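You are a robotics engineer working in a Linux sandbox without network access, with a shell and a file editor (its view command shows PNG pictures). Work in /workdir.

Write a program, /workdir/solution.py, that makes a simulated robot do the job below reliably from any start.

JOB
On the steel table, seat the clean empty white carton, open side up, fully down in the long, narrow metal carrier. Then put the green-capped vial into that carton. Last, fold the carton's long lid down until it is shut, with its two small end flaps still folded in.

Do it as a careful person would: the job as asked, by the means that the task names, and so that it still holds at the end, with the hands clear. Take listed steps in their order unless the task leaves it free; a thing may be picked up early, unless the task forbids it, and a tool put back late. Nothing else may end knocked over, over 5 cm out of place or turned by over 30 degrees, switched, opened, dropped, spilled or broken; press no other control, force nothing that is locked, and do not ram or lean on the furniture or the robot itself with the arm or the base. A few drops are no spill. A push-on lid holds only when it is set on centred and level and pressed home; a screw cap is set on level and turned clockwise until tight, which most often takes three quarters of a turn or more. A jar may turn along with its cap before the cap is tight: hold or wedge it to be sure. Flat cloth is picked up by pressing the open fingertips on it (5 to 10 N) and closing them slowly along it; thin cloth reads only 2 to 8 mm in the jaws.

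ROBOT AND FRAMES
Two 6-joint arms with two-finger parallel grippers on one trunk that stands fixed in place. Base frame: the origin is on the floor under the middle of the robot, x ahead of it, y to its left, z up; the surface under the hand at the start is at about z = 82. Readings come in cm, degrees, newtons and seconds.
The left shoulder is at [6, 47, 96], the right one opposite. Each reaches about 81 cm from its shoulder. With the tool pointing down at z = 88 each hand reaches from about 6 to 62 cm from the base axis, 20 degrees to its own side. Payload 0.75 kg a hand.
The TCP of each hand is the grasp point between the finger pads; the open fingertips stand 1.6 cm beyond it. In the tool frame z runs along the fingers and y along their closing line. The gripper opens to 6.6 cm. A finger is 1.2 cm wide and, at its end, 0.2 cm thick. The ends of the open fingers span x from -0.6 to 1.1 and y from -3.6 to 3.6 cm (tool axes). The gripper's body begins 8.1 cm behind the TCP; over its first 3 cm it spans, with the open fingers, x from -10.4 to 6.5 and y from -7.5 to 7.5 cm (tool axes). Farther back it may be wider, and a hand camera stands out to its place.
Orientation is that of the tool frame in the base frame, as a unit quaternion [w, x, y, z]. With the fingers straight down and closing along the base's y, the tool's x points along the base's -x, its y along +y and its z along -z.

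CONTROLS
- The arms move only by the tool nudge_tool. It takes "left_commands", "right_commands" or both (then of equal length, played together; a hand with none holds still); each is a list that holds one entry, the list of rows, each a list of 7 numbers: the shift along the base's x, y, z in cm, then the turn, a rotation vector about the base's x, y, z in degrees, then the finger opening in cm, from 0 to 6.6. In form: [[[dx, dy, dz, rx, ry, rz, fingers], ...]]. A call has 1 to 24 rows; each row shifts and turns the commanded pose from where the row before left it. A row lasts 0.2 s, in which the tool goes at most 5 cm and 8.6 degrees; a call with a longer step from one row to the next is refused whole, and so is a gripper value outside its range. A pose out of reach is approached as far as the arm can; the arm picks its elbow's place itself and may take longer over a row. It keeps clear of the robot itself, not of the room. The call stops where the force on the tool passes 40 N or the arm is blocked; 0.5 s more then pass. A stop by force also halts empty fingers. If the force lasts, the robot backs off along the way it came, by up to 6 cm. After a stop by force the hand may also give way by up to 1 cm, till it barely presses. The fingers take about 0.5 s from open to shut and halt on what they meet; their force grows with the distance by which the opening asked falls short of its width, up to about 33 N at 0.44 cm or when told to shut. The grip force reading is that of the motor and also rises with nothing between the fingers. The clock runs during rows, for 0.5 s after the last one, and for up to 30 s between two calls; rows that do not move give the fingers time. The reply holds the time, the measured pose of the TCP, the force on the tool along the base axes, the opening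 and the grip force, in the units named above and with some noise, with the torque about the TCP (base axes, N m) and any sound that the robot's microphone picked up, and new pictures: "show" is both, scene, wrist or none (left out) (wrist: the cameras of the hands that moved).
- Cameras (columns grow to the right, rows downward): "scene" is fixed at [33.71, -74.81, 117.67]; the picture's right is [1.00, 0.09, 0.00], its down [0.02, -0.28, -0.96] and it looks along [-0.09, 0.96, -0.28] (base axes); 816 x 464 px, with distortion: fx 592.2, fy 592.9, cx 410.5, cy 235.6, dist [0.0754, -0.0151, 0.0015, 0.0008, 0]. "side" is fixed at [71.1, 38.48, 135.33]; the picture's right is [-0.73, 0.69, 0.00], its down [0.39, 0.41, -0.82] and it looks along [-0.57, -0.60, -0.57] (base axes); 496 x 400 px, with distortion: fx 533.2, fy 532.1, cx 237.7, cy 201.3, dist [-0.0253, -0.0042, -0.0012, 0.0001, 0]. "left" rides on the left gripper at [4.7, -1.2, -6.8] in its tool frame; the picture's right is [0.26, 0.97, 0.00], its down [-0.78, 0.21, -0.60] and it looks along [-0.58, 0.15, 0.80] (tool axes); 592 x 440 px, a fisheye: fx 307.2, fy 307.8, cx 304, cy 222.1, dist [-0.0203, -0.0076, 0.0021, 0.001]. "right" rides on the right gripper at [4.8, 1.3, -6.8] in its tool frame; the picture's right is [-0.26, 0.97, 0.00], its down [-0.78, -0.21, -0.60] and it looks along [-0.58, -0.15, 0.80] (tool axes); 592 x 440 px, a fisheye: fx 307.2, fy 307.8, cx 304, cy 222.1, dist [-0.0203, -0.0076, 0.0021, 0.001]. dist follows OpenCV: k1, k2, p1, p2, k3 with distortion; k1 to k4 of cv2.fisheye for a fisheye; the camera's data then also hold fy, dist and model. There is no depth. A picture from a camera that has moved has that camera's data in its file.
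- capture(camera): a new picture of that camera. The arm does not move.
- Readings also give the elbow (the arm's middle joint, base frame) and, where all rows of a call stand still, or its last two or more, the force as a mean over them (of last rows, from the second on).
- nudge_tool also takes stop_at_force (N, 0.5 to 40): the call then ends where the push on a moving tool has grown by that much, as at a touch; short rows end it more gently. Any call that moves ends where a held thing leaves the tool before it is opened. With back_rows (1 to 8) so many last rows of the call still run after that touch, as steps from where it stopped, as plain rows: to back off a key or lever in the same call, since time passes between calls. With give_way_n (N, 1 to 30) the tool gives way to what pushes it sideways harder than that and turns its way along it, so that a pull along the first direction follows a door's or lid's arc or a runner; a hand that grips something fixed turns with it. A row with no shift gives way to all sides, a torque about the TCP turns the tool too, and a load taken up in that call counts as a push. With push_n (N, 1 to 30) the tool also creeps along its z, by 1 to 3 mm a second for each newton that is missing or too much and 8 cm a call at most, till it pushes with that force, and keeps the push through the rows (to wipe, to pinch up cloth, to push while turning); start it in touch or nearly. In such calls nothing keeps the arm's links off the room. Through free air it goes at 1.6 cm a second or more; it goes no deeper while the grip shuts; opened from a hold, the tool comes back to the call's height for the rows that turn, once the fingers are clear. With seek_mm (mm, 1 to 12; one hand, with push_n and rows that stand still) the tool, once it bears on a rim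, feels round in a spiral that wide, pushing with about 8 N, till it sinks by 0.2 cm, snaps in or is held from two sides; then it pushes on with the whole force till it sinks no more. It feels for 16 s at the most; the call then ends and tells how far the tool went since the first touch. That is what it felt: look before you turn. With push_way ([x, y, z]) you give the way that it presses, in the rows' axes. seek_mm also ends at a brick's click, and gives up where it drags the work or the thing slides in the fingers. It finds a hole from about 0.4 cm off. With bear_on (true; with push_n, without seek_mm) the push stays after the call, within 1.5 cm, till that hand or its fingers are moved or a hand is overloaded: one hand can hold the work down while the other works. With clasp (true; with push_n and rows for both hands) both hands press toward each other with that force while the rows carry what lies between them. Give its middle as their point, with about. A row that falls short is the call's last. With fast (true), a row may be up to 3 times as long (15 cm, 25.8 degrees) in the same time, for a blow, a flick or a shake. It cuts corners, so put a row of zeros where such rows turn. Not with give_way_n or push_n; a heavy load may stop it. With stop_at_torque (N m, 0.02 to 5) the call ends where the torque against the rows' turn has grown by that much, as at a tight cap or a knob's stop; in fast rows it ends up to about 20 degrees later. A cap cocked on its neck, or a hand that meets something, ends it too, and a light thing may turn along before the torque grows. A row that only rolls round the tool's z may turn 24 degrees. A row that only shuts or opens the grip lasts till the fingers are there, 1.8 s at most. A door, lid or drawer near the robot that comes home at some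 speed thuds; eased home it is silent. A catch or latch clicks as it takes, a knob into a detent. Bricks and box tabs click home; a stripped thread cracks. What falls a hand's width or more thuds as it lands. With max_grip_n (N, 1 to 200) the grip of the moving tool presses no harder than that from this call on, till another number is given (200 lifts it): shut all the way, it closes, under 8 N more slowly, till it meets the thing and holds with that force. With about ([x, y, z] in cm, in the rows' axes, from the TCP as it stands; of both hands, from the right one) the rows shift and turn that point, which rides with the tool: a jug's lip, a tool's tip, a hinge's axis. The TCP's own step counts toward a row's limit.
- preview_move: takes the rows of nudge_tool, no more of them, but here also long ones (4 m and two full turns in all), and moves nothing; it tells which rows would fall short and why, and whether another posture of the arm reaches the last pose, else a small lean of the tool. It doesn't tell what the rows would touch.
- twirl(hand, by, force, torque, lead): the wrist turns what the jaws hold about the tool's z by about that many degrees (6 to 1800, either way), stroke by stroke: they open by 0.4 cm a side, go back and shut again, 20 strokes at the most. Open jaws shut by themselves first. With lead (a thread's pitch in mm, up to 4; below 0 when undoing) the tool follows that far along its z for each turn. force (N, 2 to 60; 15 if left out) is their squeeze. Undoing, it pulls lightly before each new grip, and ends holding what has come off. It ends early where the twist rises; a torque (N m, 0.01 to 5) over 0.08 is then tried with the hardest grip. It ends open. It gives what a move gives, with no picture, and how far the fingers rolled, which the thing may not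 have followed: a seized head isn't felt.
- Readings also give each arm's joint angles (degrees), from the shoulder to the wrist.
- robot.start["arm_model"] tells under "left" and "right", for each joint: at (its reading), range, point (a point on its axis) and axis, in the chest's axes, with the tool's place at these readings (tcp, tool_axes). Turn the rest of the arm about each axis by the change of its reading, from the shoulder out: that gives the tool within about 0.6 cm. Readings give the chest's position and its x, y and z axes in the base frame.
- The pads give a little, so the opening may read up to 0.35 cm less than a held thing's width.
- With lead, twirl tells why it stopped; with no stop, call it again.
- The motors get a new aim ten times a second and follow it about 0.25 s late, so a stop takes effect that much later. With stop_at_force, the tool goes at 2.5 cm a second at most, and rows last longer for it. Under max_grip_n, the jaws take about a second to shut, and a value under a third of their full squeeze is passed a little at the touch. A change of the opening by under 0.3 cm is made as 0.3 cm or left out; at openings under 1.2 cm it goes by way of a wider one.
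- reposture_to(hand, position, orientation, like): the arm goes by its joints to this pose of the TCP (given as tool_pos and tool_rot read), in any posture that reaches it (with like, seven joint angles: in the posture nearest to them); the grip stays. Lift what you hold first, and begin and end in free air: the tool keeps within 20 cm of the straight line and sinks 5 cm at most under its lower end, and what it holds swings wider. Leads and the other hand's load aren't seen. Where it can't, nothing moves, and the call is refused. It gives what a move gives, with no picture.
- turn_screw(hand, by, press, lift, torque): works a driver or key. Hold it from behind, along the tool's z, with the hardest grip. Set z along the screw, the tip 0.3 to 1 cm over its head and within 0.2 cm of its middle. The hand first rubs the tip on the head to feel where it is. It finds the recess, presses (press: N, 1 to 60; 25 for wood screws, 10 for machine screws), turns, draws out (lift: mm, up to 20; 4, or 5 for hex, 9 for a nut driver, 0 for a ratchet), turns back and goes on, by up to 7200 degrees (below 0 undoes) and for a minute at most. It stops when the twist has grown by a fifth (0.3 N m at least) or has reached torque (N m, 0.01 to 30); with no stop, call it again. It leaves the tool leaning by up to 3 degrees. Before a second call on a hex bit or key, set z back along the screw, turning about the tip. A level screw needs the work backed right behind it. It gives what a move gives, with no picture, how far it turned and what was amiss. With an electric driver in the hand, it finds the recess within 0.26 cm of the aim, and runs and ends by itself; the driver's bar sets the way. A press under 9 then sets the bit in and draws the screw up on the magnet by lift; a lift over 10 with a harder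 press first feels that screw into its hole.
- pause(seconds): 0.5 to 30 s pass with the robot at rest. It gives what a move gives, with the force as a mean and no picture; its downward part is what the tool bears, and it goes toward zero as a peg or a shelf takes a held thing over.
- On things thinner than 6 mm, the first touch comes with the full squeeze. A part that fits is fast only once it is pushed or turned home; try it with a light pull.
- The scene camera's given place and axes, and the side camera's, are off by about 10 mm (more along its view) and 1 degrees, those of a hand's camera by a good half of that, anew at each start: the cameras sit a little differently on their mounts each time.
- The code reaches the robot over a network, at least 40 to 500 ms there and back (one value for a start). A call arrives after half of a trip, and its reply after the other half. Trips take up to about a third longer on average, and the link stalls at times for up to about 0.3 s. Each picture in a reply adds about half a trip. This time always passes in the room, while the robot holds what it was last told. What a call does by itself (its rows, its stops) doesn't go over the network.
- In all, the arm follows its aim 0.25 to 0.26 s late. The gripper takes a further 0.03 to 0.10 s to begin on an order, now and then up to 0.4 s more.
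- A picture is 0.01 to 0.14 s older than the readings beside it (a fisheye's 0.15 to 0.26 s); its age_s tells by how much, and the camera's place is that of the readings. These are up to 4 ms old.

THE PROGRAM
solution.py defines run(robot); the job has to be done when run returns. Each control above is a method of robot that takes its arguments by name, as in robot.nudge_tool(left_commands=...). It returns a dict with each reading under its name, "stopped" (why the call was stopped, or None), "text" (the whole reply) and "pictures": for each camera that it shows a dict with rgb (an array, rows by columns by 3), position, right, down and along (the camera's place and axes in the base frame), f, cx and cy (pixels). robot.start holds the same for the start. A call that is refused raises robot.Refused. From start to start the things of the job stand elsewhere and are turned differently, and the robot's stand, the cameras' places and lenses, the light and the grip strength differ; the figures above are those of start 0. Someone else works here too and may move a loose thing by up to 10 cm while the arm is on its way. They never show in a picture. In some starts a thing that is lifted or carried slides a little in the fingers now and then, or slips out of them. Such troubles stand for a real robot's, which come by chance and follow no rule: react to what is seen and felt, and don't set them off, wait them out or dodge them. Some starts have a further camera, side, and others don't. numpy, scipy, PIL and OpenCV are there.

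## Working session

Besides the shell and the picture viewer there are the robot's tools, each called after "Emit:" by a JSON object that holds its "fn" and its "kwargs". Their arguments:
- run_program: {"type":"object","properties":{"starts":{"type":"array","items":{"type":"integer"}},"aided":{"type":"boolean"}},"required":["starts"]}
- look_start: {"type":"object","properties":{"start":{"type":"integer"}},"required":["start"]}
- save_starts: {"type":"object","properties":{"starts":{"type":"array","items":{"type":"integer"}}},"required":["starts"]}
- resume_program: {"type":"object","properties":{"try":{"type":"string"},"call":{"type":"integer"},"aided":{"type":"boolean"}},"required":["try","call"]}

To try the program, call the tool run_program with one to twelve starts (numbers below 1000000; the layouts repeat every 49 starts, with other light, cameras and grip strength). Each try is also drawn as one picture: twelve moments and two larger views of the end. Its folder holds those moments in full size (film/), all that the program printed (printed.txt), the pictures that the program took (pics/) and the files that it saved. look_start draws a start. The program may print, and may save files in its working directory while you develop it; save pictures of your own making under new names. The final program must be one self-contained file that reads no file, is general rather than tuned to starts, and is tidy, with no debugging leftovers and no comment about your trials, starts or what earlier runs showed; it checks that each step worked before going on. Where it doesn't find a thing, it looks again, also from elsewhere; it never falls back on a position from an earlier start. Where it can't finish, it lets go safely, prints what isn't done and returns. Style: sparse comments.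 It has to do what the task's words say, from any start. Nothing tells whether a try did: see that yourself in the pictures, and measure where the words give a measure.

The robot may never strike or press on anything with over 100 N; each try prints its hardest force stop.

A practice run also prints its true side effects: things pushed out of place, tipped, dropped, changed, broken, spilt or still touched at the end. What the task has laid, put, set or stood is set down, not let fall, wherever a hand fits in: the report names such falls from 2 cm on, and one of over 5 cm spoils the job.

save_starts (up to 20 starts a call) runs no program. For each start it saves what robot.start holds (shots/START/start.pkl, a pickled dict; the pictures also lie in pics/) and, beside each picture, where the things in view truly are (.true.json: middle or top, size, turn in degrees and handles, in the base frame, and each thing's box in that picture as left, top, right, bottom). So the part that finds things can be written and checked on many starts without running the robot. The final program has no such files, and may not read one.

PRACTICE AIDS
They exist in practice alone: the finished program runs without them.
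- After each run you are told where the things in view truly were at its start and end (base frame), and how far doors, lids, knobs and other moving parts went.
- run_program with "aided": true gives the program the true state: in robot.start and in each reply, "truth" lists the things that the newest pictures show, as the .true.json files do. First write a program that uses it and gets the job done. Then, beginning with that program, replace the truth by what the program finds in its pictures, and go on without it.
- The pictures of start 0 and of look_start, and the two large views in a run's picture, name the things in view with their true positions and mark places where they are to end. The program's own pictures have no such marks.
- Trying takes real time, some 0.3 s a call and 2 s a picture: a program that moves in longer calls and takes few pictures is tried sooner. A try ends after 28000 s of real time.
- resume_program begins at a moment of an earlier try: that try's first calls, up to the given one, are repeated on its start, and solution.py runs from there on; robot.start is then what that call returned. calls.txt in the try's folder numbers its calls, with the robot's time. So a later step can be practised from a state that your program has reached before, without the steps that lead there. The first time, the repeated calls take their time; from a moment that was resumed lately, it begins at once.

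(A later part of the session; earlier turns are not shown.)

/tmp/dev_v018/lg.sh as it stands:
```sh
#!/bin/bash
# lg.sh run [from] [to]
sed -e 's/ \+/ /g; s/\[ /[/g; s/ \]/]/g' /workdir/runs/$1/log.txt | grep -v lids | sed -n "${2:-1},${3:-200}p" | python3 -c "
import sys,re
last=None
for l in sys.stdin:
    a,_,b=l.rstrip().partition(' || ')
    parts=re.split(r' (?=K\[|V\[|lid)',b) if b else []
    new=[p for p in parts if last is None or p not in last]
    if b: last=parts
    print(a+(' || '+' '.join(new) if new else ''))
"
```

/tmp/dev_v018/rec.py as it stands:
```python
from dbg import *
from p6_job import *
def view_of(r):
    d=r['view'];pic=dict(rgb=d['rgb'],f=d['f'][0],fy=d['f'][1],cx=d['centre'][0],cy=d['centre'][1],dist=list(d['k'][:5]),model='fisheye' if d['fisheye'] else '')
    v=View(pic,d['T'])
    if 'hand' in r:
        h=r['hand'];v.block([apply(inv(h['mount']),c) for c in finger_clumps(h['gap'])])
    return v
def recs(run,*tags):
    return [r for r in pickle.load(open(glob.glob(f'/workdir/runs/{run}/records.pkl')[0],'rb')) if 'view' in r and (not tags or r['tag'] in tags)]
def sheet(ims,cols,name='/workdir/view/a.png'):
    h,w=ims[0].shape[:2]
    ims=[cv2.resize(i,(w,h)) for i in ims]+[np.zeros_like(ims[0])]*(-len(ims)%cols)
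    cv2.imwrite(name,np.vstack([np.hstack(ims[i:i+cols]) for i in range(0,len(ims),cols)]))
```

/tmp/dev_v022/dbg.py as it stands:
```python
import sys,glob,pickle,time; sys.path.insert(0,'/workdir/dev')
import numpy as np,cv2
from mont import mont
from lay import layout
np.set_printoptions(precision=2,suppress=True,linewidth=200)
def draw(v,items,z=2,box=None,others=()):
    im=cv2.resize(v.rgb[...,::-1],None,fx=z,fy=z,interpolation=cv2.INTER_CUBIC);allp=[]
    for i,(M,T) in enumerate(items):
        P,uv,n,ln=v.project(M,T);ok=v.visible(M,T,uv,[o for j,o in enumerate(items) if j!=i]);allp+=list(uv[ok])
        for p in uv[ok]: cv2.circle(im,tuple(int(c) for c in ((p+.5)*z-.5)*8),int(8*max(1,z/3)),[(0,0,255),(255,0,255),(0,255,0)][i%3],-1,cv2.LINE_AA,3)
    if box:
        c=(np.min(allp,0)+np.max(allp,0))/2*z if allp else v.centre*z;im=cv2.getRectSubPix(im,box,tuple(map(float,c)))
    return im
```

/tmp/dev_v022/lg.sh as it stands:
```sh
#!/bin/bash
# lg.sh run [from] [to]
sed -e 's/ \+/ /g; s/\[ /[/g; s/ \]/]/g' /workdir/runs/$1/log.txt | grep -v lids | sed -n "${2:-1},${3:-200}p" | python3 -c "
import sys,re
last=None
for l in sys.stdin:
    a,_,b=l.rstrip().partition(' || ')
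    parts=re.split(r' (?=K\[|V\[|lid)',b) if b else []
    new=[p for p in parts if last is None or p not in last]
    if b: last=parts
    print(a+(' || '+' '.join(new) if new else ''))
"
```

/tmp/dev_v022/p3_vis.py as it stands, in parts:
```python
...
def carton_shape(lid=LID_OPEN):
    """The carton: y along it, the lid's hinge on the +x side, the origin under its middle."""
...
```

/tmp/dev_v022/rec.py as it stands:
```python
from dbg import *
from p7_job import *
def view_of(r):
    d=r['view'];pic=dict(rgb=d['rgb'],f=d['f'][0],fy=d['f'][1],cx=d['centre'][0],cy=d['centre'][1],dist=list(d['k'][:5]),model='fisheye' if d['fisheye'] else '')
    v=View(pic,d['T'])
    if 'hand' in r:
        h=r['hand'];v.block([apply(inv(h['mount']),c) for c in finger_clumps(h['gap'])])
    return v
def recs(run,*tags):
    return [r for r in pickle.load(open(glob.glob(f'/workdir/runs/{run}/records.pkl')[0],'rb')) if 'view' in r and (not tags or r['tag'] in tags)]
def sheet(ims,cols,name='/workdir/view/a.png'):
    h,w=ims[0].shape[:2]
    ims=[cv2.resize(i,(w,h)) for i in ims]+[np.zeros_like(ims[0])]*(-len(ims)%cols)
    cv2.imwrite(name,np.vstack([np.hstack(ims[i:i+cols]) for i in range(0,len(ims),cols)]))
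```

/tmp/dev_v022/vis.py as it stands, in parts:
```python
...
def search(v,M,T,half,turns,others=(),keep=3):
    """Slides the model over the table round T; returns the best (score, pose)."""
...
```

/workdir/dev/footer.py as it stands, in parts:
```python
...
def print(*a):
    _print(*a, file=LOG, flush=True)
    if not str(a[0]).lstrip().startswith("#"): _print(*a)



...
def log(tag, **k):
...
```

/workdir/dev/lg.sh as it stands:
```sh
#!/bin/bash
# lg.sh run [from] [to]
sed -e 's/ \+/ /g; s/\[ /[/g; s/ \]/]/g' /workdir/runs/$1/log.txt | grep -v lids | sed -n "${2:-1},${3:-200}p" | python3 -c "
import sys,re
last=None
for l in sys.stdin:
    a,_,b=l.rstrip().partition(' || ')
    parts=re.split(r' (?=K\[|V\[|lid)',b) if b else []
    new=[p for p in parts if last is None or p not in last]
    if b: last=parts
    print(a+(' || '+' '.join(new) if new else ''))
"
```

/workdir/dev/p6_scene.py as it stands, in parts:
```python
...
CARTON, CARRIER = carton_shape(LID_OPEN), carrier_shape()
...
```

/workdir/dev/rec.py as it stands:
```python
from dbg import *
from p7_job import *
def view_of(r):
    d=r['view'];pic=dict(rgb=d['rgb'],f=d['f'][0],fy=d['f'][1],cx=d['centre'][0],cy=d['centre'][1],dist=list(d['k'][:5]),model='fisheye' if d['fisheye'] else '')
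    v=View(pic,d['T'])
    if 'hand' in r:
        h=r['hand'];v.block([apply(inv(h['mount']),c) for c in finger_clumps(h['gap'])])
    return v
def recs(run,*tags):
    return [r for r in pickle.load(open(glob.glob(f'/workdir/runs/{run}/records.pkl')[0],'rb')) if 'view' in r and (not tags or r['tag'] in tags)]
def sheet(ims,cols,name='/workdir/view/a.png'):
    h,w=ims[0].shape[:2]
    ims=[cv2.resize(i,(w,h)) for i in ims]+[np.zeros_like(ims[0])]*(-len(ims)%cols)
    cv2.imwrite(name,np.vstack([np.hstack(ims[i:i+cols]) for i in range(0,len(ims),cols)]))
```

Emit:
{"fn": "run_program", "kwargs": {"starts": [27,29,30,35], "aided": true}}

```text
start 27: the program ran to its end; ended at 390 s after 269 calls; force stops 0; side effects: none; picture: runs/027_start27/film.png
truly, at the start (base frame, cm): empty carton middle [39.6, 24.6, 84.0], turned -167.0 degrees; carton carrier top [40.4, -5.6, 82.4], turned -163.0 degrees; green-capped vial middle [30.8, -18.8, 83.7], turned -90.0 degrees; empty carton top [39.6, 24.6, 82.2], turned -167.0 degrees; carton lid middle [36.6, 23.9, 87.6], turned to 130.3 degrees (shut 0.0, open 165.0); start button middle [50.7, -55.5, 88.2], slid to -0.0 (shut 0.0, open 0.4); stop button middle [50.7, -62.4, 88.2], slid to -0.0 (shut 0.0, open 0.4); capless vial middle [54.8, -44.8, 84.1], turned -40.0 degrees; reject tray middle [53.8, -43.5, 84.2], turned -93.0 degrees; power switch middle [58.7, -55.5, 88.8], turned to 90.0 degrees (shut 0.0, open 90.0); capless vial middle [56.8, -41.8, 84.1], turned -90.0 degrees; speed dial middle [58.7, -62.4, 88.8], turned to 45.0 degrees (shut 0.0, open 90.0); vial rack middle [53.8, -32.5, 82.9], turned -90.0 degrees; lane feed button middle [50.7, -69.2, 88.2], slid to -0.0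 (shut 0.0, open 0.4); front dust flap middle [38.5, 29.0, 86.1], turned to -0.0 degrees (shut 0.0, open 150.0); mode switch middle [58.7, -69.2, 88.8], turned to 0.0 degrees (shut 0.0, open 90.0)
truly, at the end (base frame, cm): empty carton middle [40.8, -5.1, 84.4], turned -164.0 degrees; carton carrier top [40.4, -5.4, 82.4], turned -163.0 degrees; green-capped vial middle [40.9, -5.0, 83.4], turned 20.0 degrees; empty carton top [40.8, -5.1, 82.6], turned -164.0 degrees; carton lid middle [40.8, -5.1, 86.6], turned to -0.0 degrees (shut 0.0, open 165.0); front dust flap middle [47.4, 51.1, 87.3], turned to 112.0 degrees (shut 0.0, open 150.0); sample box lid middle [52.6, 40.0, 86.8], turned to -0.0 degrees (shut 0.0, open 115.0); front dust flap middle [46.4, 17.0, 87.3], turned to 112.0 degrees (shut 0.0, open 150.0); carton lid middle [53.8, 48.2, 87.7], turned to 125.0 degrees (shut 0.0, open 165.0); lidded sample box middle [52.8, 40.0, 84.3], turned -94.0 degrees; start button middle [50.7, -55.5, 88.2], slid to -0.0 (shut 0.0, open 0.4); reject tray middle [53.8, -43.5, 84.2], turned -93.0 degrees; vial rack middle [53.8, -32.5, 82.9], turned -90.0 degrees; capless vial middle [54.8, -44.8, 84.1], turned -40.0 degrees; packed vial middle [48.4, 18.0, 84.1], turned 153.0 degrees; capless vial middle [56.8, -41.8, 84.1], turned -90.0 degrees
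truly, parts that move: carton lid turns from 0 (shut) to 165 (open) degrees: 130.3 at the start, 130.3 to 131.7 on the way, 131.7 at the end; start button slides from 0 (shut) to 4 (open) mm: -0 at the start, -0 to -0 on the way, -0 at the end; stop button slides from 0 (shut) to 4 (open) mm: -0 at the start, -0 to -0 on the way, -0 at the end; power switch turns from 0 (shut) to 90 (open) degrees: 90 at the start, 90 to 90 on the way, 90 at the end; speed dial turns from 0 (shut) to 90 (open) degrees: 45 at the start, 45 to 45 on the way, 45 at the end; lane feed button slides from 0 (shut) to 4 (open) mm: -0 at the start, -0 to -0 on the way, -0 at the end; front dust flap turns from 0 (shut) to 150 (open) degrees: -0 at the start, -0 to 112 on the way, 112 at the end; mode switch turns from 0 (shut) to 90 (open) degrees: 0 at the start, 0 to 0 on the way, 0 at the end
INJECTED pinch carton (4, -5, 25)
Trouble in seating the carton in the carrier: the carton is no longer where it was.
INJECTED carrier_left carrier (-3, 4, 15)
Trouble in seating the carton in the carrier: the carrier was moved.
STOP 176 the held thing left the tool (injected) [('right', array([ 50.,  10., 113.,  -4.,  53.,   7.]), array([ 31.1, -19. ,  88.5]))]
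Trouble in putting the vial into the carton: the arm was stopped: the held thing left the tool (injected).
The carton is seated, holds the vial and is shut.
final rel [-0.47 -0.17  0.35] lid -0.0 vial tilt 91

start 29: the program ran to its end; ended at 358 s after 260 calls; force stops 0; side effects: none; picture: runs/027_start29/film.png
truly, at the start (base frame, cm): empty carton middle [35.0, 18.8, 84.0], turned -169.0 degrees; carton carrier top [26.3, -5.9, 82.4], turned 154.0 degrees; green-capped vial middle [25.2, -18.8, 83.7], turned -90.0 degrees; empty carton top [35.0, 18.8, 82.2], turned -169.0 degrees; carton lid middle [31.9, 18.2, 87.6], turned to 130.3 degrees (shut 0.0, open 165.0); carton carrier middle [26.3, -5.9, 83.8], turned 154.0 degrees; flip-off cap middle [25.2, -18.8, 85.6], turned -90.0 degrees; rear dust flap middle [35.8, 14.4, 86.1], turned to -0.0 degrees (shut 0.0, open 150.0); front dust flap middle [34.1, 23.2, 86.1], turned to -0.0 degrees (shut 0.0, open 150.0); front dust flap middle [40.8, 17.0, 87.3], turned to 112.0 degrees (shut 0.0, open 150.0); sample box lid middle [47.0, 40.0, 86.8], turned to -0.0 degrees (shut 0.0, open 115.0); carton lid middle [47.4, 14.5, 87.7], turned to 125.0 degrees (shut 0.0, open 165.0); transparent box middle [48.7, -18.0, 84.7], turned -88.0 degrees; packed vial middle [43.0, 16.3, 84.1], turned -75.0 degrees; packed vial middle [42.8, 18.0, 84.1], turned 153.0 degrees; lidded sample box middle [47.2, 40.0, 84.3], turned -94.0 degrees
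truly, at the end (base frame, cm): empty carton middle [26.6, -5.9, 84.4], turned 153.0 degrees; carton carrier top [26.4, -5.7, 82.4], turned 154.0 degrees; green-capped vial middle [26.9, -5.9, 83.4], turned -21.0 degrees; empty carton top [26.6, -5.9, 82.6], turned 153.0 degrees; carton lid middle [26.6, -5.9, 86.6], turned to -0.0 degrees (shut 0.0, open 165.0); front dust flap middle [41.8, 51.1, 87.3], turned to 112.0 degrees (shut 0.0, open 150.0); sample box lid middle [47.0, 40.0, 86.8], turned to -0.0 degrees (shut 0.0, open 115.0); carton lid middle [48.2, 48.2, 87.7], turned to 125.0 degrees (shut 0.0, open 165.0); lidded sample box middle [47.2, 40.0, 84.3], turned -94.0 degrees; reject tray middle [48.2, -43.5, 84.2], turned -93.0 degrees; front dust flap middle [40.8, 17.0, 87.3], turned to 112.0 degrees (shut 0.0, open 150.0); capless vial middle [49.2, -44.8, 84.1], turned -40.0 degrees; vial rack middle [48.2, -32.5, 82.9], turned -90.0 degrees; capless vial middle [51.2, -41.8, 84.1], turned -90.0 degrees; oil-stained carton middle [48.2, 51.2, 84.0], turned -90.0 degrees; start button middle [50.7, -55.5, 88.2], slid to -0.0 (shut 0.0, open 0.4)
truly, parts that move: carton lid turns from 0 (shut) to 165 (open) degrees: 130.3 at the start, 130.3 to 131.6 on the way, 131.6 at the end; rear dust flap turns from 0 (shut) to 150 (open) degrees: -0 at the start, -0 to -0 on the way, -0 at the end; front dust flap turns from 0 (shut) to 150 (open) degrees: -0 at the start, -0 to -0 on the way, -0 at the end; front dust flap turns from 0 (shut) to 150 (open) degrees: 112 at the start, 112 to 112 on the way, 112 at the end; sample box lid turns from 0 (shut) to 115 (open) degrees: -0 at the start, -0 to -0 on the way, -0 at the end; carton lid turns from 0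 (shut) to 165 (open) degrees: 125 at the start, 125 to 125 on the way, 125 at the end; front dust flap turns from 0 (shut) to 150 (open) degrees: 112 at the start, 112 to 112 on the way, 112 at the end; carton lid turns from 0 (shut) to 165 (open) degrees: 125 at the start, 125 to 125 on the way, 125 at the end
INJECTED pinch carton (4, -5, 25)
Trouble in seating the carton in the carrier: the carton is no longer where it was.
INJECTED carrier_left carrier (-3, 4, 15)
Trouble in seating the carton in the carrier: the carrier was moved.
STOP 178 the held thing left the tool (injected) [('right', array([ 57.,   7., 117.,  -2.,  57.,  -3.]), array([ 24.9, -18.8,  88.3]))]
Trouble in putting the vial into the carton: the arm was stopped: the held thing left the tool (injected).
The carton is seated, holds the vial and is shut.
final rel [-0.27  0.09  0.35] lid -0.0 vial tilt 91

start 30: the program ran to its end; ended at 359 s after 263 calls; force stops 0; side effects: none; picture: runs/027_start30/film.png
truly, at the start (base frame, cm): empty carton middle [33.1, 9.0, 84.0], turned -85.0 degrees; carton carrier top [24.5, -5.5, 82.4], turned 8.0 degrees; green-capped vial middle [23.3, -18.8, 83.7], turned -90.0 degrees; empty carton top [33.1, 9.0, 82.2], turned -85.0 degrees; carton lid middle [33.4, 5.9, 87.6], turned to 130.3 degrees (shut 0.0, open 165.0); carton carrier middle [24.5, -5.5, 83.8], turned 8.0 degrees; flip-off cap middle [23.3, -18.8, 85.6], turned -90.0 degrees; front dust flap middle [28.6, 8.6, 86.1], turned to -0.0 degrees (shut 0.0, open 150.0); front dust flap middle [38.9, 17.0, 87.3], turned to 112.0 degrees (shut 0.0, open 150.0); rear dust flap middle [37.6, 9.3, 86.1], turned to -0.0 degrees (shut 0.0, open 150.0); carton lid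 middle [45.5, 14.5, 87.7], turned to 125.0 degrees (shut 0.0, open 165.0); packed vial middle [40.9, 18.0, 84.1], turned 153.0 degrees; packed vial middle [41.1, 16.3, 84.1], turned -75.0 degrees; packed vial middle [43.0, 18.2, 84.1], turned 81.0 degrees; packed vial middle [43.2, 16.5, 84.1], turned -37.0 degrees; packed vial middle [45.2, 18.3, 84.1], turned 39.0 degrees
truly, at the end (base frame, cm): empty carton middle [24.5, -5.3, 84.4], turned -172.0 degrees; carton carrier top [24.4, -5.3, 82.4], turned 8.0 degrees; green-capped vial middle [24.3, -4.9, 83.4], turned 9.0 degrees; empty carton top [24.5, -5.3, 82.6], turned -172.0 degrees; carton lid middle [24.5, -5.3, 86.6], turned to -0.0 degrees (shut 0.0, open 165.0); front dust flap middle [39.9, 51.1, 87.3], turned to 112.0 degrees (shut 0.0, open 150.0); sample box lid middle [45.1, 40.0, 86.8], turned to -0.0 degrees (shut 0.0, open 115.0); carton lid middle [46.3, 48.2, 87.7], turned to 125.0 degrees (shut 0.0, open 165.0); lidded sample box middle [45.3, 40.0, 84.3], turned -94.0 degrees; reject tray middle [46.3, -43.5, 84.2], turned -93.0 degrees; vial rack middle [46.3, -32.5, 82.9], turned -90.0 degrees; capless vial middle [47.3, -44.8, 84.1], turned -40.0 degrees; front dust flap middle [38.9, 17.0, 87.3], turned to 112.0 degrees (shut 0.0, open 150.0); capless vial middle [49.3, -41.8, 84.1], turned -90.0 degrees; oil-stained carton middle [46.3, 51.2, 84.0], turned -90.0 degrees; packed vial middle [40.9, 18.0, 84.1], turned 153.0 degrees
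truly, parts that move: carton lid turns from 0 (shut) to 165 (open) degrees: 130.3 at the start, 130.3 to 131.1 on the way, 131.1 at the end; front dust flap turns from 0 (shut) to 150 (open) degrees: -0 at the start, -0 to -0 on the way, -0 at the end; front dust flap turns from 0 (shut) to 150 (open) degrees: 112 at the start, 112 to 112 on the way, 112 at the end; rear dust flap turns from 0 (shut) to 150 (open) degrees: -0 at the start, -0 to 118 on the way, 118 at the end; carton lid turns from 0 (shut) to 165 (open) degrees: 125 at the start, 125 to 125 on the way, 125 at the end; front dust flap turns from 0 (shut) to 150 (open) degrees: 112 at the start, 112 to 112 on the way, 112 at the end; sample box lid turns from 0 (shut) to 115 (open) degrees: -0 at the start, -0 to -0 on the way, -0 at the end; carton lid turns from 0 (shut) to 165 (open) degrees: 125 at the start, 125 to 125 on the way, 125 at the end
INJECTED pinch carton (4, -5, 25)
Trouble in seating the carton in the carrier: the carton is no longer where it was.
INJECTED carrier_left carrier (-3, 4, 15)
Trouble in seating the carton in the carrier: the carrier was moved.
STOP 177 the held thing left the tool (injected) [('right', array([ 61.,   4., 119.,  -4.,  55.,   2.]), array([ 23.5, -18.1,  89. ]))]
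Trouble in putting the vial into the carton: the arm was stopped: the held thing left the tool (injected).
Trouble in seating the carton in the carrier: the carton's lid seems to be in the way.
The carton is seated, holds the vial and is shut.
final rel [ 0.1  -0.01  0.35] lid -0.0 vial tilt 91

start 35: the program ran to its end; ended at 544 s after 339 calls; force stops 0; side effects: none; picture: runs/027_start35/film.png
truly, at the start (base frame, cm): empty carton middle [27.4, 17.0, 84.0], turned 168.0 degrees; carton carrier top [31.5, -6.9, 82.4], turned -71.0 degrees; green-capped vial middle [22.2, -23.8, 83.7], turned -90.0 degrees; empty carton top [27.4, 17.0, 82.2], turned 168.0 degrees; carton lid middle [24.4, 17.6, 87.6], turned to 130.3 degrees (shut 0.0, open 165.0); carton carrier middle [31.5, -6.9, 83.8], turned -71.0 degrees; rear dust flap middle [26.4, 12.6, 86.1], turned to -0.0 degrees (shut 0.0, open 150.0); front dust flap middle [37.8, 12.0, 87.3], turned to 112.0 degrees (shut 0.0, open 150.0); carton lid middle [44.4, 9.5, 87.7], turned to 125.0 degrees (shut 0.0, open 165.0); front dust flap middle [28.3, 21.4, 86.1], turned to -0.0 degrees (shut 0.0, open 150.0); packed vial middle [40.0, 11.3, 84.1], turned -75.0 degrees; flip-off cap middle [22.2, -23.8, 85.6], turned -90.0 degrees; packed vial middle [39.8, 13.0, 84.1], turned 153.0 degrees; packed vial middle [42.1, 11.5, 84.1], turned -37.0 degrees; packed vial middle [41.9, 13.2, 84.1], turned 81.0 degrees; packed vial middle [44.2, 11.6, 84.1], turned 126.0 degrees
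truly, at the end (base frame, cm): empty carton middle [31.0, -7.2, 84.4], turned 110.0 degrees; carton carrier top [30.8, -7.1, 82.4], turned -71.0 degrees; green-capped vial middle [30.6, -6.9, 83.4], turned -67.0 degrees; empty carton top [31.0, -7.2, 82.6], turned 110.0 degrees; carton lid middle [31.0, -7.2, 86.6], turned to -0.0 degrees (shut 0.0, open 165.0); sample box lid middle [44.0, 35.0, 86.8], turned to -0.0 degrees (shut 0.0, open 115.0); carton lid middle [45.2, 43.2, 87.7], turned to 125.0 degrees (shut 0.0, open 165.0); lidded sample box middle [44.2, 35.0, 84.3], turned -94.0 degrees; vial rack middle [45.2, -37.5, 82.9], turned -90.0 degrees; reject tray middle [45.2, -48.5, 84.2], turned -93.0 degrees; capless vial middle [46.2, -49.8, 84.1], turned -40.0 degrees; capless vial middle [48.2, -46.8, 84.1], turned -90.0 degrees; transparent box middle [45.7, -23.0, 84.7], turned -88.0 degrees; front dust flap middle [37.8, 12.0, 87.3], turned to 112.0 degrees (shut 0.0, open 150.0); packed vial middle [39.8, 13.0, 84.1], turned 153.0 degrees; packed vial middle [41.9, 13.2, 84.1], turned 81.0 degrees
truly, parts that move: carton lid turns from 0 (shut) to 165 (open) degrees: 130.3 at the start, 130.3 to 130.3 on the way, 130.3 at the end; rear dust flap turns from 0 (shut) to 150 (open) degrees: -0 at the start, -0 to 118 on the way, -0 at the end; front dust flap turns from 0 (shut) to 150 (open) degrees: 112 at the start, 112 to 112 on the way, 112 at the end; carton lid turns from 0 (shut) to 165 (open) degrees: 125 at the start, 125 to 125 on the way, 125 at the end; front dust flap turns from 0 (shut) to 150 (open) degrees: -0 at the start, -0 to -0 on the way, -0 at the end; sample box lid turns from 0 (shut) to 115 (open) degrees: -0 at the start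, -0 to -0 on the way, -0 at the end; carton lid turns from 0 (shut) to 165 (open) degrees: 125 at the start, 125 to 125 on the way, 125 at the end; front dust flap turns from 0 (shut) to 150 (open) degrees: -0 at the start, -0 to 112 on the way, 112 at the end
INJECTED pinch carton (4, -5, 25)
Trouble in seating the carton in the carrier: the carton is no longer where it was.
INJECTED carrier_left carrier (-3, 4, 15)
Trouble in seating the carton in the carrier: the carrier was moved.
STOP 194 the held thing left the tool (injected) [('right', array([ 55.,  -3., 129.,   2.,  56.,  -6.]), array([ 21.7, -23.7,  88.4]))]
Trouble in putting the vial into the carton: the arm was stopped: the held thing left the tool (injected).
Trouble in putting the vial into the carton: the vial is no longer where it was.
The carton is seated, holds the vial and is shut.
final rel [0.16 0.16 0.35] lid -0.0 vial tilt 91
```

```bash
cd /workdir; for s in 27 30 35; do echo == $s; bash dev/lg.sh 027_start$s | sed -n '/STOP/,$p' | grep -v mark | cut -c1-170; done
```

```text
== 27
STOP 176 the held thing left the tool (injected) [('right', array([50., 10., 113., -4., 53., 7.]), array([31.1, -19. , 88.5]))]
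Trouble in putting the vial into the carton: the arm was stopped: the held thing left the tool (injected).
#178 holding gap 0.00 || V[36.7 -13.8 82.8] t91
#178 STEP survey
#184 seated [40. -5.8 82.1] y-160 t0.2 rel=[-0.15 -0.13 0.47] s=[0.78 0.8 0.03 0.3] lid=130
#187 seated [40. -5.8 81.9] y-160 t0.1 rel=[-0.16 -0.17 0.33] s=[0.76 0.81 0.01 0.23] lid=130
#187 STEP load_vial
#192 vial cap=[34.82 -15.3 83.57]
#192 lying middle=[35.99 -14.14 83.57] yaw=44.51
#192 refine C [39.7 -5.2 82.2] y-159 t0.0 score=0.81
#192 inside at=[9.34 8.29 1.35]
#192 leg right c4.0 t5 direct=True
#192 sight cost=0.0 strain=0.04
#197 seated [40.1 -5.8 82.1] y-160 t0.8 rel=[-0.03 -0.05 0.74] s=[0.79 0.8 0.03 0.23] lid=130
#203 vial cap=[35.66 -15.11 82.45]
#203 lying middle=[36.86 -13.98 82.45] yaw=43.38
#206 vial cap=[35.69 -15.16 82.66]
#206 lying middle=[36.89 -14.02 82.66] yaw=43.64
#216 holding gap 1.45 || V[39.9 -5.2 92.] t91
#216 refine C [40.7 -5.4 82.4] y-160 t0.4 score=0.77
#220 lowered gap 1.45 err=[-0.09 0.02 -0.07] || V[40.5 -5.2 86.9] t91
#223 sight cost=0.0 strain=0.04 || V[40.5 -5.2 83.4] t91
#226 seated [40.2 -5.6 82.] y-160 t0.4 rel=[-0.09 -0.09 0.51] s=[0.78 0.84 0.07 0.91] lid=130
#226 inside at=[-34.67 3.84 6.65]
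#226 STEP load_vial
#231 vial cap=[42.01 -6.51 81.04]
#231 lying middle=[41.57 -4.92 81.04] yaw=105.63
#231 refine C [40.5 -5.4 82.2] y-160 t0.9 score=0.84
#231 inside at=[1.07 2.05 -1.18]
#231 STEP fold_lid
#231 sight cost=0.0 strain=0.05
#236 seated [40.3 -5.6 82.] y-162 t0.7 rel=[0.13 -0.06 2.03] s=[0.74 0.84 0.07 0.81] lid=130
#239 refine C [40.6 -5.4 82.2] y-160 t0.3 score=0.78
#242 refine C [40.6 -5.4 82.2] y-159 t0.3 score=0.74
#246 astride err=[-0.12 0.08 0.26]
#252 squeezed middle=-0.13 at=[-0.14 0.03 2.96] || C[40.7 -5.2 82.4] y-164 t0 rel[-0.35 -0.1 0.35] 0 V[40.8 -5.1 83.4] t91 lid100.2
 #259 ['heard: thud']
#261 sight cost=0.0 strain=0.05 || C[40.8 -5.1 82.4] y-164 t0 rel[-0.47 -0.17 0.35] 0 V[40.9 -5. 83.4] t91 lid-0.0
#264 seated [39.9 -5.8 81.9] y-160 t1.3 rel=[-0.38 -0.33 -1.01] s=[0.8 0.86 0.02 0.13] lid=0
#264 shut lid=0 error=0.43
The carton is seated, holds the vial and is shut.
final rel [-0.47 -0.17 0.35] lid -0.0 vial tilt 91
# touched [('carton lid', [36.6, 23.9, 87.6], 6.5, 1), ('capless vial', [54.8, -44.8, 84.1], 3.6, 50), ('front dust flap', [38.5, 29.0, 86.1], 6.5, 0), ('rear dust flap',
== 30
STOP 177 the held thing left the tool (injected) [('right', array([61., 4., 119., -4., 55., 2.]), array([23.5, -18.1, 89.]))]
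Trouble in putting the vial into the carton: the arm was stopped: the held thing left the tool (injected).
#179 holding gap 0.00 || V[32.1 -19.6 82.8] t91
#180 STEP survey
#186 seated [23.7 -5.2 82.] y13 t1.4 rel=[0.06 -0.1 0.17] s=[0.8 0.85 0.02 0.1] lid=130
#189 seated [23.8 -4.8 82.] y13 t0.1 rel=[0. -0.13 0.2] s=[0.78 0.86 0.02 0.09] lid=130
#189 STEP load_vial
#194 vial cap=[32.43 -20.02 81.92]
#194 lying middle=[32.63 -18.38 81.92] yaw=83.15
#194 leg right c3.6 t0 direct=True
#194 sight cost=0.0 strain=0.0
#199 seated [23.8 -4.8 81.9] y13 t0.4 rel=[0.08 -0.08 0.1] s=[0.71 0.86 0. 0.14] lid=130
#203 vial cap=[32.04 -21.05 82.6]
#203 lying middle=[32.27 -19.42 82.6] yaw=82.17
#206 vial cap=[31.98 -20.95 82.68]
#206 lying middle=[32.19 -19.31 82.68] yaw=82.87
#213 holding gap 1.43 || V[23.7 -5.1 89.5] t90
#213 refine C [24.5 -4.7 82.3] y-166 t0.5 score=0.77
#215 lowered gap 1.43 err=[0.04 0.02 0.09] || V[24.4 -5. 87.] t91
#218 sight cost=0.0 strain=0.0 || V[24.5 -5. 83.4] t91
#221 seated [23.9 -4.9 82.] y13 t0.4 rel=[0.04 -0.07 0.15] s=[0.74 0.85 0.02 0.14] lid=130
#221 inside at=[0.16 2.92 -2.94]
#221 STEP fold_lid
#221 sight cost=0.0 strain=0.0
#224 seated [23.8 -4.9 82.] y13 t0.4 rel=[0.08 -0.08 0.11] s=[0.71 0.85 0.01 0.15] lid=130
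#227 refine C [24.4 -4.4 82.4] y-166 t0.6 score=0.87
#230 refine C [24.5 -4.5 82.4] y-166 t0.6 score=0.84
#234 astride err=[-0.01 -0.03 0.07]
#240 squeezed middle=0.08 at=[0.13 -0.03 3.01] || V[24.3 -5. 83.4] t91 lid101.7
 #247 ['heard: thud']
#249 sight cost=0.0 strain=0.0 || C[24.5 -5.3 82.4] y-172 t0 rel[0.1 -0.01 0.35] 0 V[24.3 -4.9 83.4] t91 lid-0.0
#252 seated [23.9 -5. 81.1] y13 t5.4 rel=[-0.29 -0.83 2.08] s=[0.65 0.52 0.66 2.27] lid=0
#252 recognise K [23.8 -5. 81.3] y13 t3.9 score=0.8
#252 recognise C [24. -5.4 83.7] y-165 t4.7 score=0.83 lid=0
#252 shut lid=0 error=inf
#252 STEP seat_carton
Trouble in seating the carton in the carrier: the carton's lid seems to be in the way.
#252 STEP survey
#255 seated [24.4 -4.6 82.9] y13 t2.4 rel=[-0.11 -0.26 -0.4] s=[0.69 0.77 0.59 2.78] lid=0
#258 seated [24.9 -4.7 81.7] y13 t1.6 rel=[-0.2 -0.14 -1.1] s=[0.79 0.81 0.42 3.04] lid=0
The carton is seated, holds the vial and is shut.
final rel [0.1 -0.01 0.35] lid -0.0 vial tilt 91
# touched [('carton lid', [33.4, 5.9, 87.6], 5.9, 1), ('carton carrier', [24.5, -5.5, 83.8], 0.3, 0), ('front dust flap', [28.6, 8.6, 86.1], 6.0, 0), ('rear dust flap', [
== 35
STOP 194 the held thing left the tool (injected) [('right', array([55., -3., 129., 2., 56., -6.]), array([21.7, -23.7, 88.4]))]
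Trouble in putting the vial into the carton: the arm was stopped: the held thing left the tool (injected).
#196 holding gap 0.00 || V[30.4 -12.1 82.8] t91
#196 STEP survey
#202 seated [30.5 -6.8 81.7] y-71 t1.1 rel=[-0.19 0.11 0.34] s=[0.77 0.66 0.04 0.26] lid=130
#205 seated [30.8 -6.8 82.] y-71 t0.2 rel=[-0.2 0.14 0.58] s=[0.78 0.64 0.04 0.3] lid=130
#205 STEP load_vial
#210 vial cap=[28.72 -13.52 83.64]
#210 leg right c0.0 t0 direct=True
#210 sight cost=0.0 strain=0.01
#215 seated [30.9 -6.6 82.1] y-70 t1.0 rel=[-0.26 0.01 0.03] s=[0.81 0.87 0.02 0.28] lid=130
#221 vial cap=[28.99 -13.35 82.51]
#221 lying middle=[29.92 -11.99 82.51] yaw=55.56
Trouble in putting the vial into the carton: the vial is no longer where it was.
#222 STEP survey
#225 seated [30.6 -6.8 82.3] y-71 t0.9 rel=[-0.3 0.05 0.13] s=[0.8 0.78 0.01 0.07] lid=130
#228 seated [30.9 -6.8 82.1] y-71 t0.2 rel=[-0.3 0.05 0.22] s=[0.81 0.8 0.01 0.12] lid=130
#228 STEP load_vial
#231 vial cap=[29.16 -13.24 82.09]
#231 lying middle=[30.1 -11.89 82.09] yaw=55.05
#231 leg right c45.8 t20 direct=True
#231 sight cost=0.0 strain=0.03
#236 seated [30.9 -7.5 81.6] y-71 t0.3 rel=[-0.22 0.03 0.14] s=[0.79 0.54 0.06 0.78] lid=130
#242 vial cap=[29.62 -13.62 82.69]
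#242 lying middle=[30.57 -12.27 82.69] yaw=54.65
#245 vial cap=[29.57 -13.66 82.93]
#245 lying middle=[30.53 -12.32 82.93] yaw=54.41
#253 holding gap 1.48 || C[31.1 -6.4 82.4] y107 t0 rel[-0.5 0.08 0.35] -3 V[30.9 -6.9 89.1] t92
#253 refine C [31. -6.6 82.4] y105 t0.5 score=0.75
#258 lowered gap 1.48 err=[0.03 0.06 0.] || V[30.9 -6.2 87.] t92
#261 sight cost=0.0 strain=0.04 || V[30.9 -6.5 83.4] t91
#264 seated [31.3 -7.9 81.9] y-73 t2.4 rel=[-0.85 -0.26 -1.29] s=[0.67 0.45 0.31 0.67] lid=130
#264 recognise K [31.2 -7.5 82.6] y-71 t4.6 score=0.74
#264 recognise C [30.3 -7.4 81.7] y106 t3.7 score=0.65 lid=135
#264 inside at=[-17.76 -47.98 10.29]
#264 STEP seat_carton
#264 leg right c12.9 t0 direct=True
#264 sight cost=0.0 strain=0.01
#267 seated [30.2 -7.4 81.8] y-71 t4.2 rel=[-0.65 0.19 -2.35] s=[0.78 0.69 0.08 0.64] lid=135
#269 sight cost=0.0 strain=0.01
#272 seated [31. -7.1 82.1] y-71 t0.4 rel=[-0.61 0.16 -2.54] s=[0.82 0.65 0.07 0.5] lid=135
#275 refine C [31.1 -6.4 82.4] y105 t0.8 score=0.82
#280 held gap 0.04 score=0.76 slip=[0.04 0.03 0.3] || C[31.2 -6.4 85.4] y107 t0 rel[-0.47 0.16 3.35] -2 V[30.9 -6.1 86.3] t92 lid133.0
#280 holding gap 0.04
#286 held gap 0.04 score=0.71 slip=[-0.01 0.07 0.53] || C[31.5 -7.1 87.4] y109 t7 rel[0.29 0.22 5.35] 0 V[31.3 -6.8 88.3] t98 lid133.1
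#286 holding gap 0.04
#289 inserted gap 0.04 err=[0.03 0.12 0.07] || C[30.9 -7.3 82.4] y109 t0 rel[0.22 0.03 0.35] 0 K[30.8 -7.1] V[30.5 -7. 83.4] t91
#291 held gap 0.04 score=0.8 slip=[-0.04 0.08 1.01] || C[30.9 -7.2 82.4] y109 t1 rel[0.13 0.06 0.35] 0 V[30.6 -7. 83.4] t91 lid133.2
#291 holding gap 0.04
#295 sight cost=0.0 strain=0.01 || C[30.9 -7.2 82.4] y109 t0 rel[0.13 0.06 0.35] 0
#298 seated [30.6 -7.3 82.2] y-71 t1.1 rel=[0. 0.14 0.14] s=[0.84 0.67 0.02 0.18] lid=135
#298 STEP load_vial
#303 vial cap=[28.93 -7.67 82.32]
#303 lying middle=[30.5 -7.17 82.32] yaw=17.8
#303 refine C [30.8 -7.3 82.3] y109 t0.7 score=0.85
#303 inside at=[-0.06 2.37 0.05]
#303 STEP fold_lid
#303 sight cost=0.0 strain=0.01
#308 seated [30.7 -7.4 82.1] y-70 t1.0 rel=[0.06 -0.05 -0.89] s=[0.75 0.7 0.04 0.91] lid=135
#311 refine C [30.6 -7.6 82.3] y109 t0.7 score=0.8
#314 refine C [30.6 -7.4 82.3] y108 t1.2 score=0.78
#317 astride err=[0.06 0.13 -0.08]
#322 squeezed middle=0.06 at=[0.03 0.05 2.99] || C[30.9 -7.3 82.4] y110 t0 rel[0.22 0.03 0.35] 1 lid99.2
 #329 ['heard: thud']
#331 sight cost=0.0 strain=0.01 || C[31. -7.2 82.4] y110 t0 rel[0.16 0.16 0.35] 1 V[30.6 -6.9 83.4] t91 lid-0.0
#334 seated [30.5 -7.7 81.9] y-71 t1.4 rel=[-0.06 0.21 0.15] s=[0.84 0.75 0.14 1.5] lid=0
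#334 shut lid=0 error=0.07
The carton is seated, holds the vial and is shut.
final rel [0.16 0.16 0.35] lid -0.0 vial tilt 91
# touched [('carton lid', [24.4, 17.6, 87.6], 5.7, 2), ('carton carrier', [31.5, -6.9, 83.8], 0.7, 1), ('rear dust flap', [26.4, 12.6, 86.1], 5.7, 0), ('front dust flap',
```

```bash
cd /workdir/dev; cat > t21.py <<'E'
from rec import *
ims=[]
for run,ns in (('027_start30',(252,255,258)),('027_start35',(264,))):
  for r in recs(run,'seated'):
    if r['n'] in ns:
        v=view_of(r); ims.append(draw(v,[(CARRIER,r['T']),(carton_shape(r['lid']),r['T']@r['seat'])],2,(700,800)))
sheet(ims,4)
E
python t21.py
```

```text
(no output)
```

View /workdir/view/a.png

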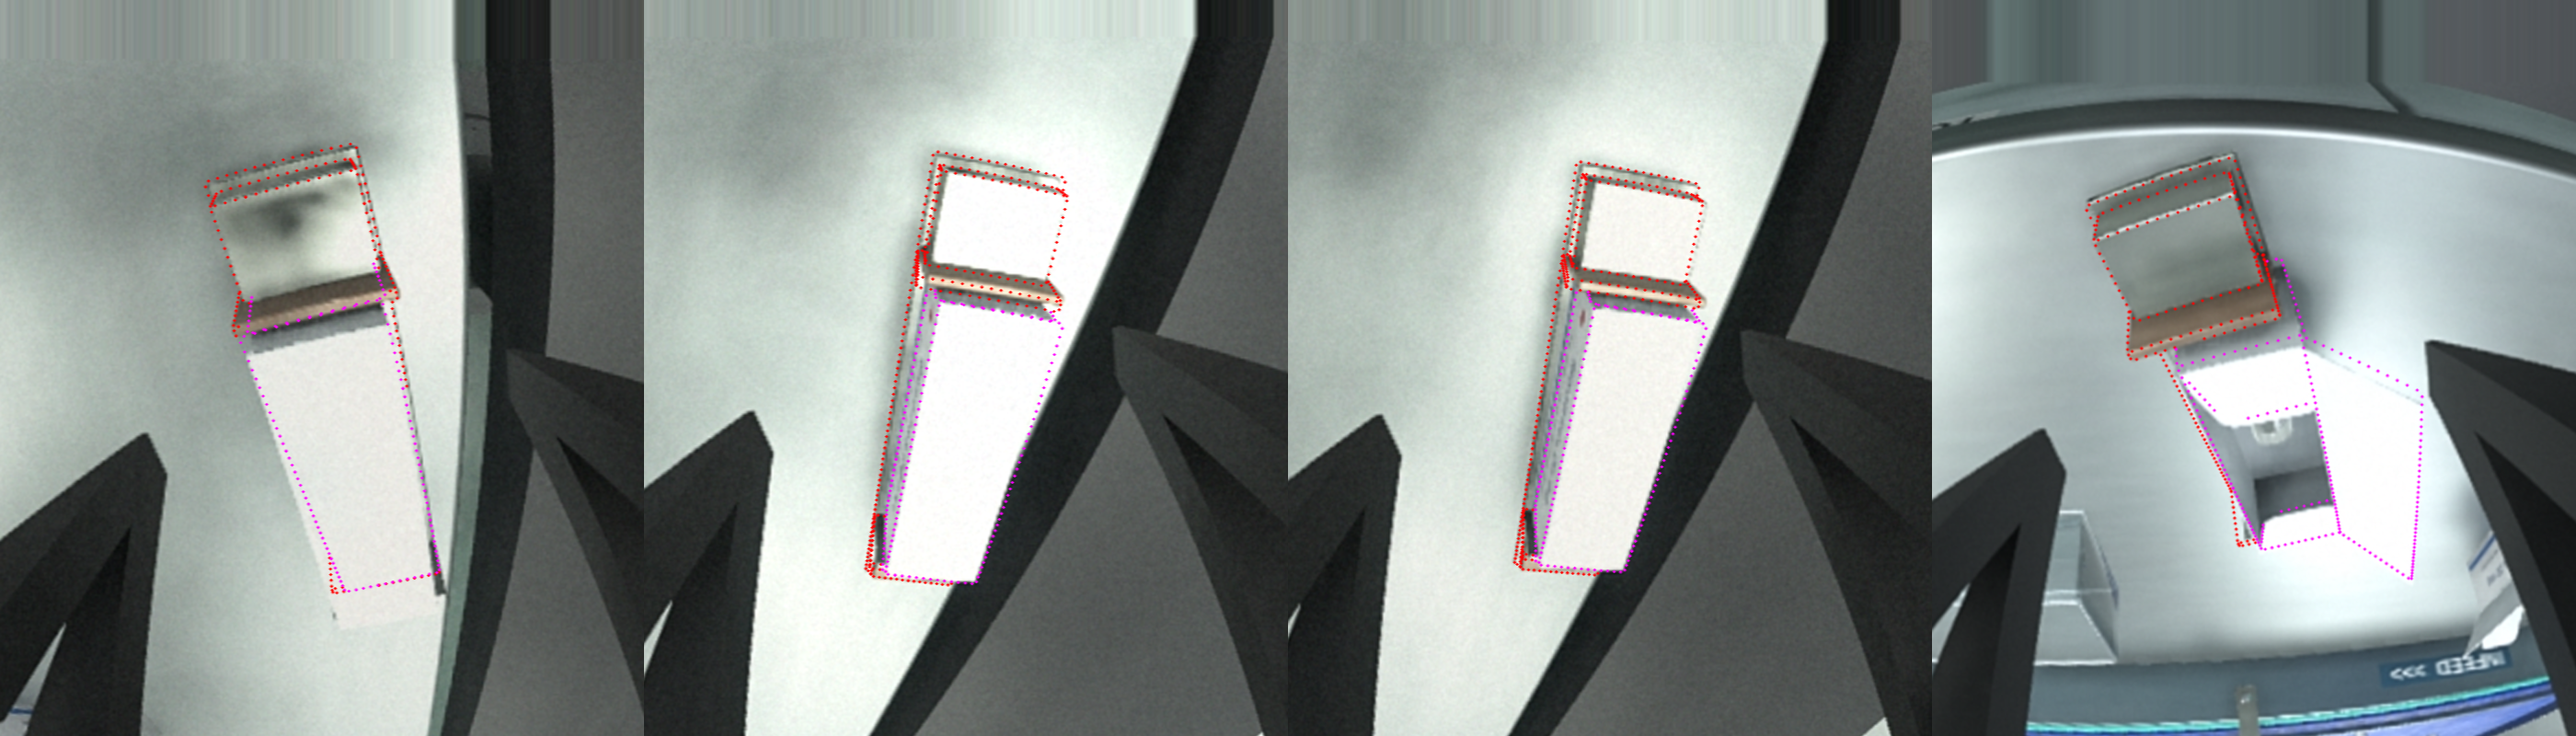

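```bash
cd /workdir; cat > dev/t22.py <<'E'
import glob,re,numpy as np,sys
n=0
for f in sorted(glob.glob('/workdir/runs/%s_*/log.txt'%(sys.argv[1] if len(sys.argv)>1 else '02[3-9]'))):
    for l in open(f):
        m=re.search(r' seated .* t([\d.]+) rel=\[(.*?)\] s=\[(.*?)\] lid=(\d+)',l)
        if m:
            n+=1
            t=float(m.group(1)); s=np.array(m.group(3).split(),float)
            if s[0]<0.6 or s[1]<0.62 or s[2]>0.35 or s[3]>2.5: print(f.split('/')[3],re.sub(' +',' ',l.split('||')[0].strip()))
print(n)
E
python dev/t22.py
```

```text
023_start111 #145 seated [43.5 -2.1 82.1] y-94 t3.0 rel=[-0.11 0.21 1.18] s=[0.64 0.72 0.53 2.04] lid=0
023_start126 #215 seated [35.2 7.9 80.9] y-144 t3.8 rel=[-0.24 0.09 0.93] s=[0.37 0.75 0.03 0.27] lid=0
023_start126 #283 seated [36.7 9.3 82.2] y-146 t1.3 rel=[-1.21 0.43 1.52] s=[0.49 0.61 0.06 0.8 ] lid=0
023_start126 #286 seated [36.2 7.9 83.3] y-144 t4.4 rel=[-1.2 0.33 -0.59] s=[0.6 0.72 0.43 5.12] lid=0
023_start126 #289 seated [36.6 7. 84.2] y-142 t7.0 rel=[-1.42 0.25 -1.87] s=[0.57 0.82 0.08 1.13] lid=0
023_start126 #292 seated [35.4 7.6 81.9] y-140 t0.7 rel=[-1.18 0.29 -3.2 ] s=[0.55 0.82 0.07 1.06] lid=0
023_start126 #295 seated [35.4 7.7 81.8] y-139 t2.4 rel=[-1.17 0.37 -4.15] s=[0.5 0.81 0.04 0.63] lid=0
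023_start126 #298 seated [35. 7.4 82. ] y-139 t0.5 rel=[-1.15 0.35 -4.12] s=[0.52 0.78 0.03 0.33] lid=0
024_start113 #147 seated [35.7 5.9 82. ] y9 t5.7 rel=[-0.44 -0.18 -1.49] s=[0.68 0.87 0.29 3.96] lid=0
024_start113 #156 seated [36.1 5.9 81.8] y9 t2.8 rel=[-0.34 -0.29 -1.41] s=[0.7 0.88 0.24 3.39] lid=0
024_start139 #141 seated [32. -3.3 82.1] y83 t5.8 rel=[ 0.37 -0.36 -0.07] s=[0.7 0.84 0.37 3.65] lid=0
027_start30 #252 seated [23.9 -5. 81.1] y13 t5.4 rel=[-0.29 -0.83 2.08] s=[0.65 0.52 0.66 2.27] lid=0
027_start30 #255 seated [24.4 -4.6 82.9] y13 t2.4 rel=[-0.11 -0.26 -0.4 ] s=[0.69 0.77 0.59 2.78] lid=0
027_start30 #258 seated [24.9 -4.7 81.7] y13 t1.6 rel=[-0.2 -0.14 -1.1 ] s=[0.79 0.81 0.42 3.04] lid=0
027_start35 #236 seated [30.9 -7.5 81.6] y-71 t0.3 rel=[-0.22 0.03 0.14] s=[0.79 0.54 0.06 0.78] lid=130
027_start35 #264 seated [31.3 -7.9 81.9] y-73 t2.4 rel=[-0.85 -0.26 -1.29] s=[0.67 0.45 0.31 0.67] lid=130
185
```

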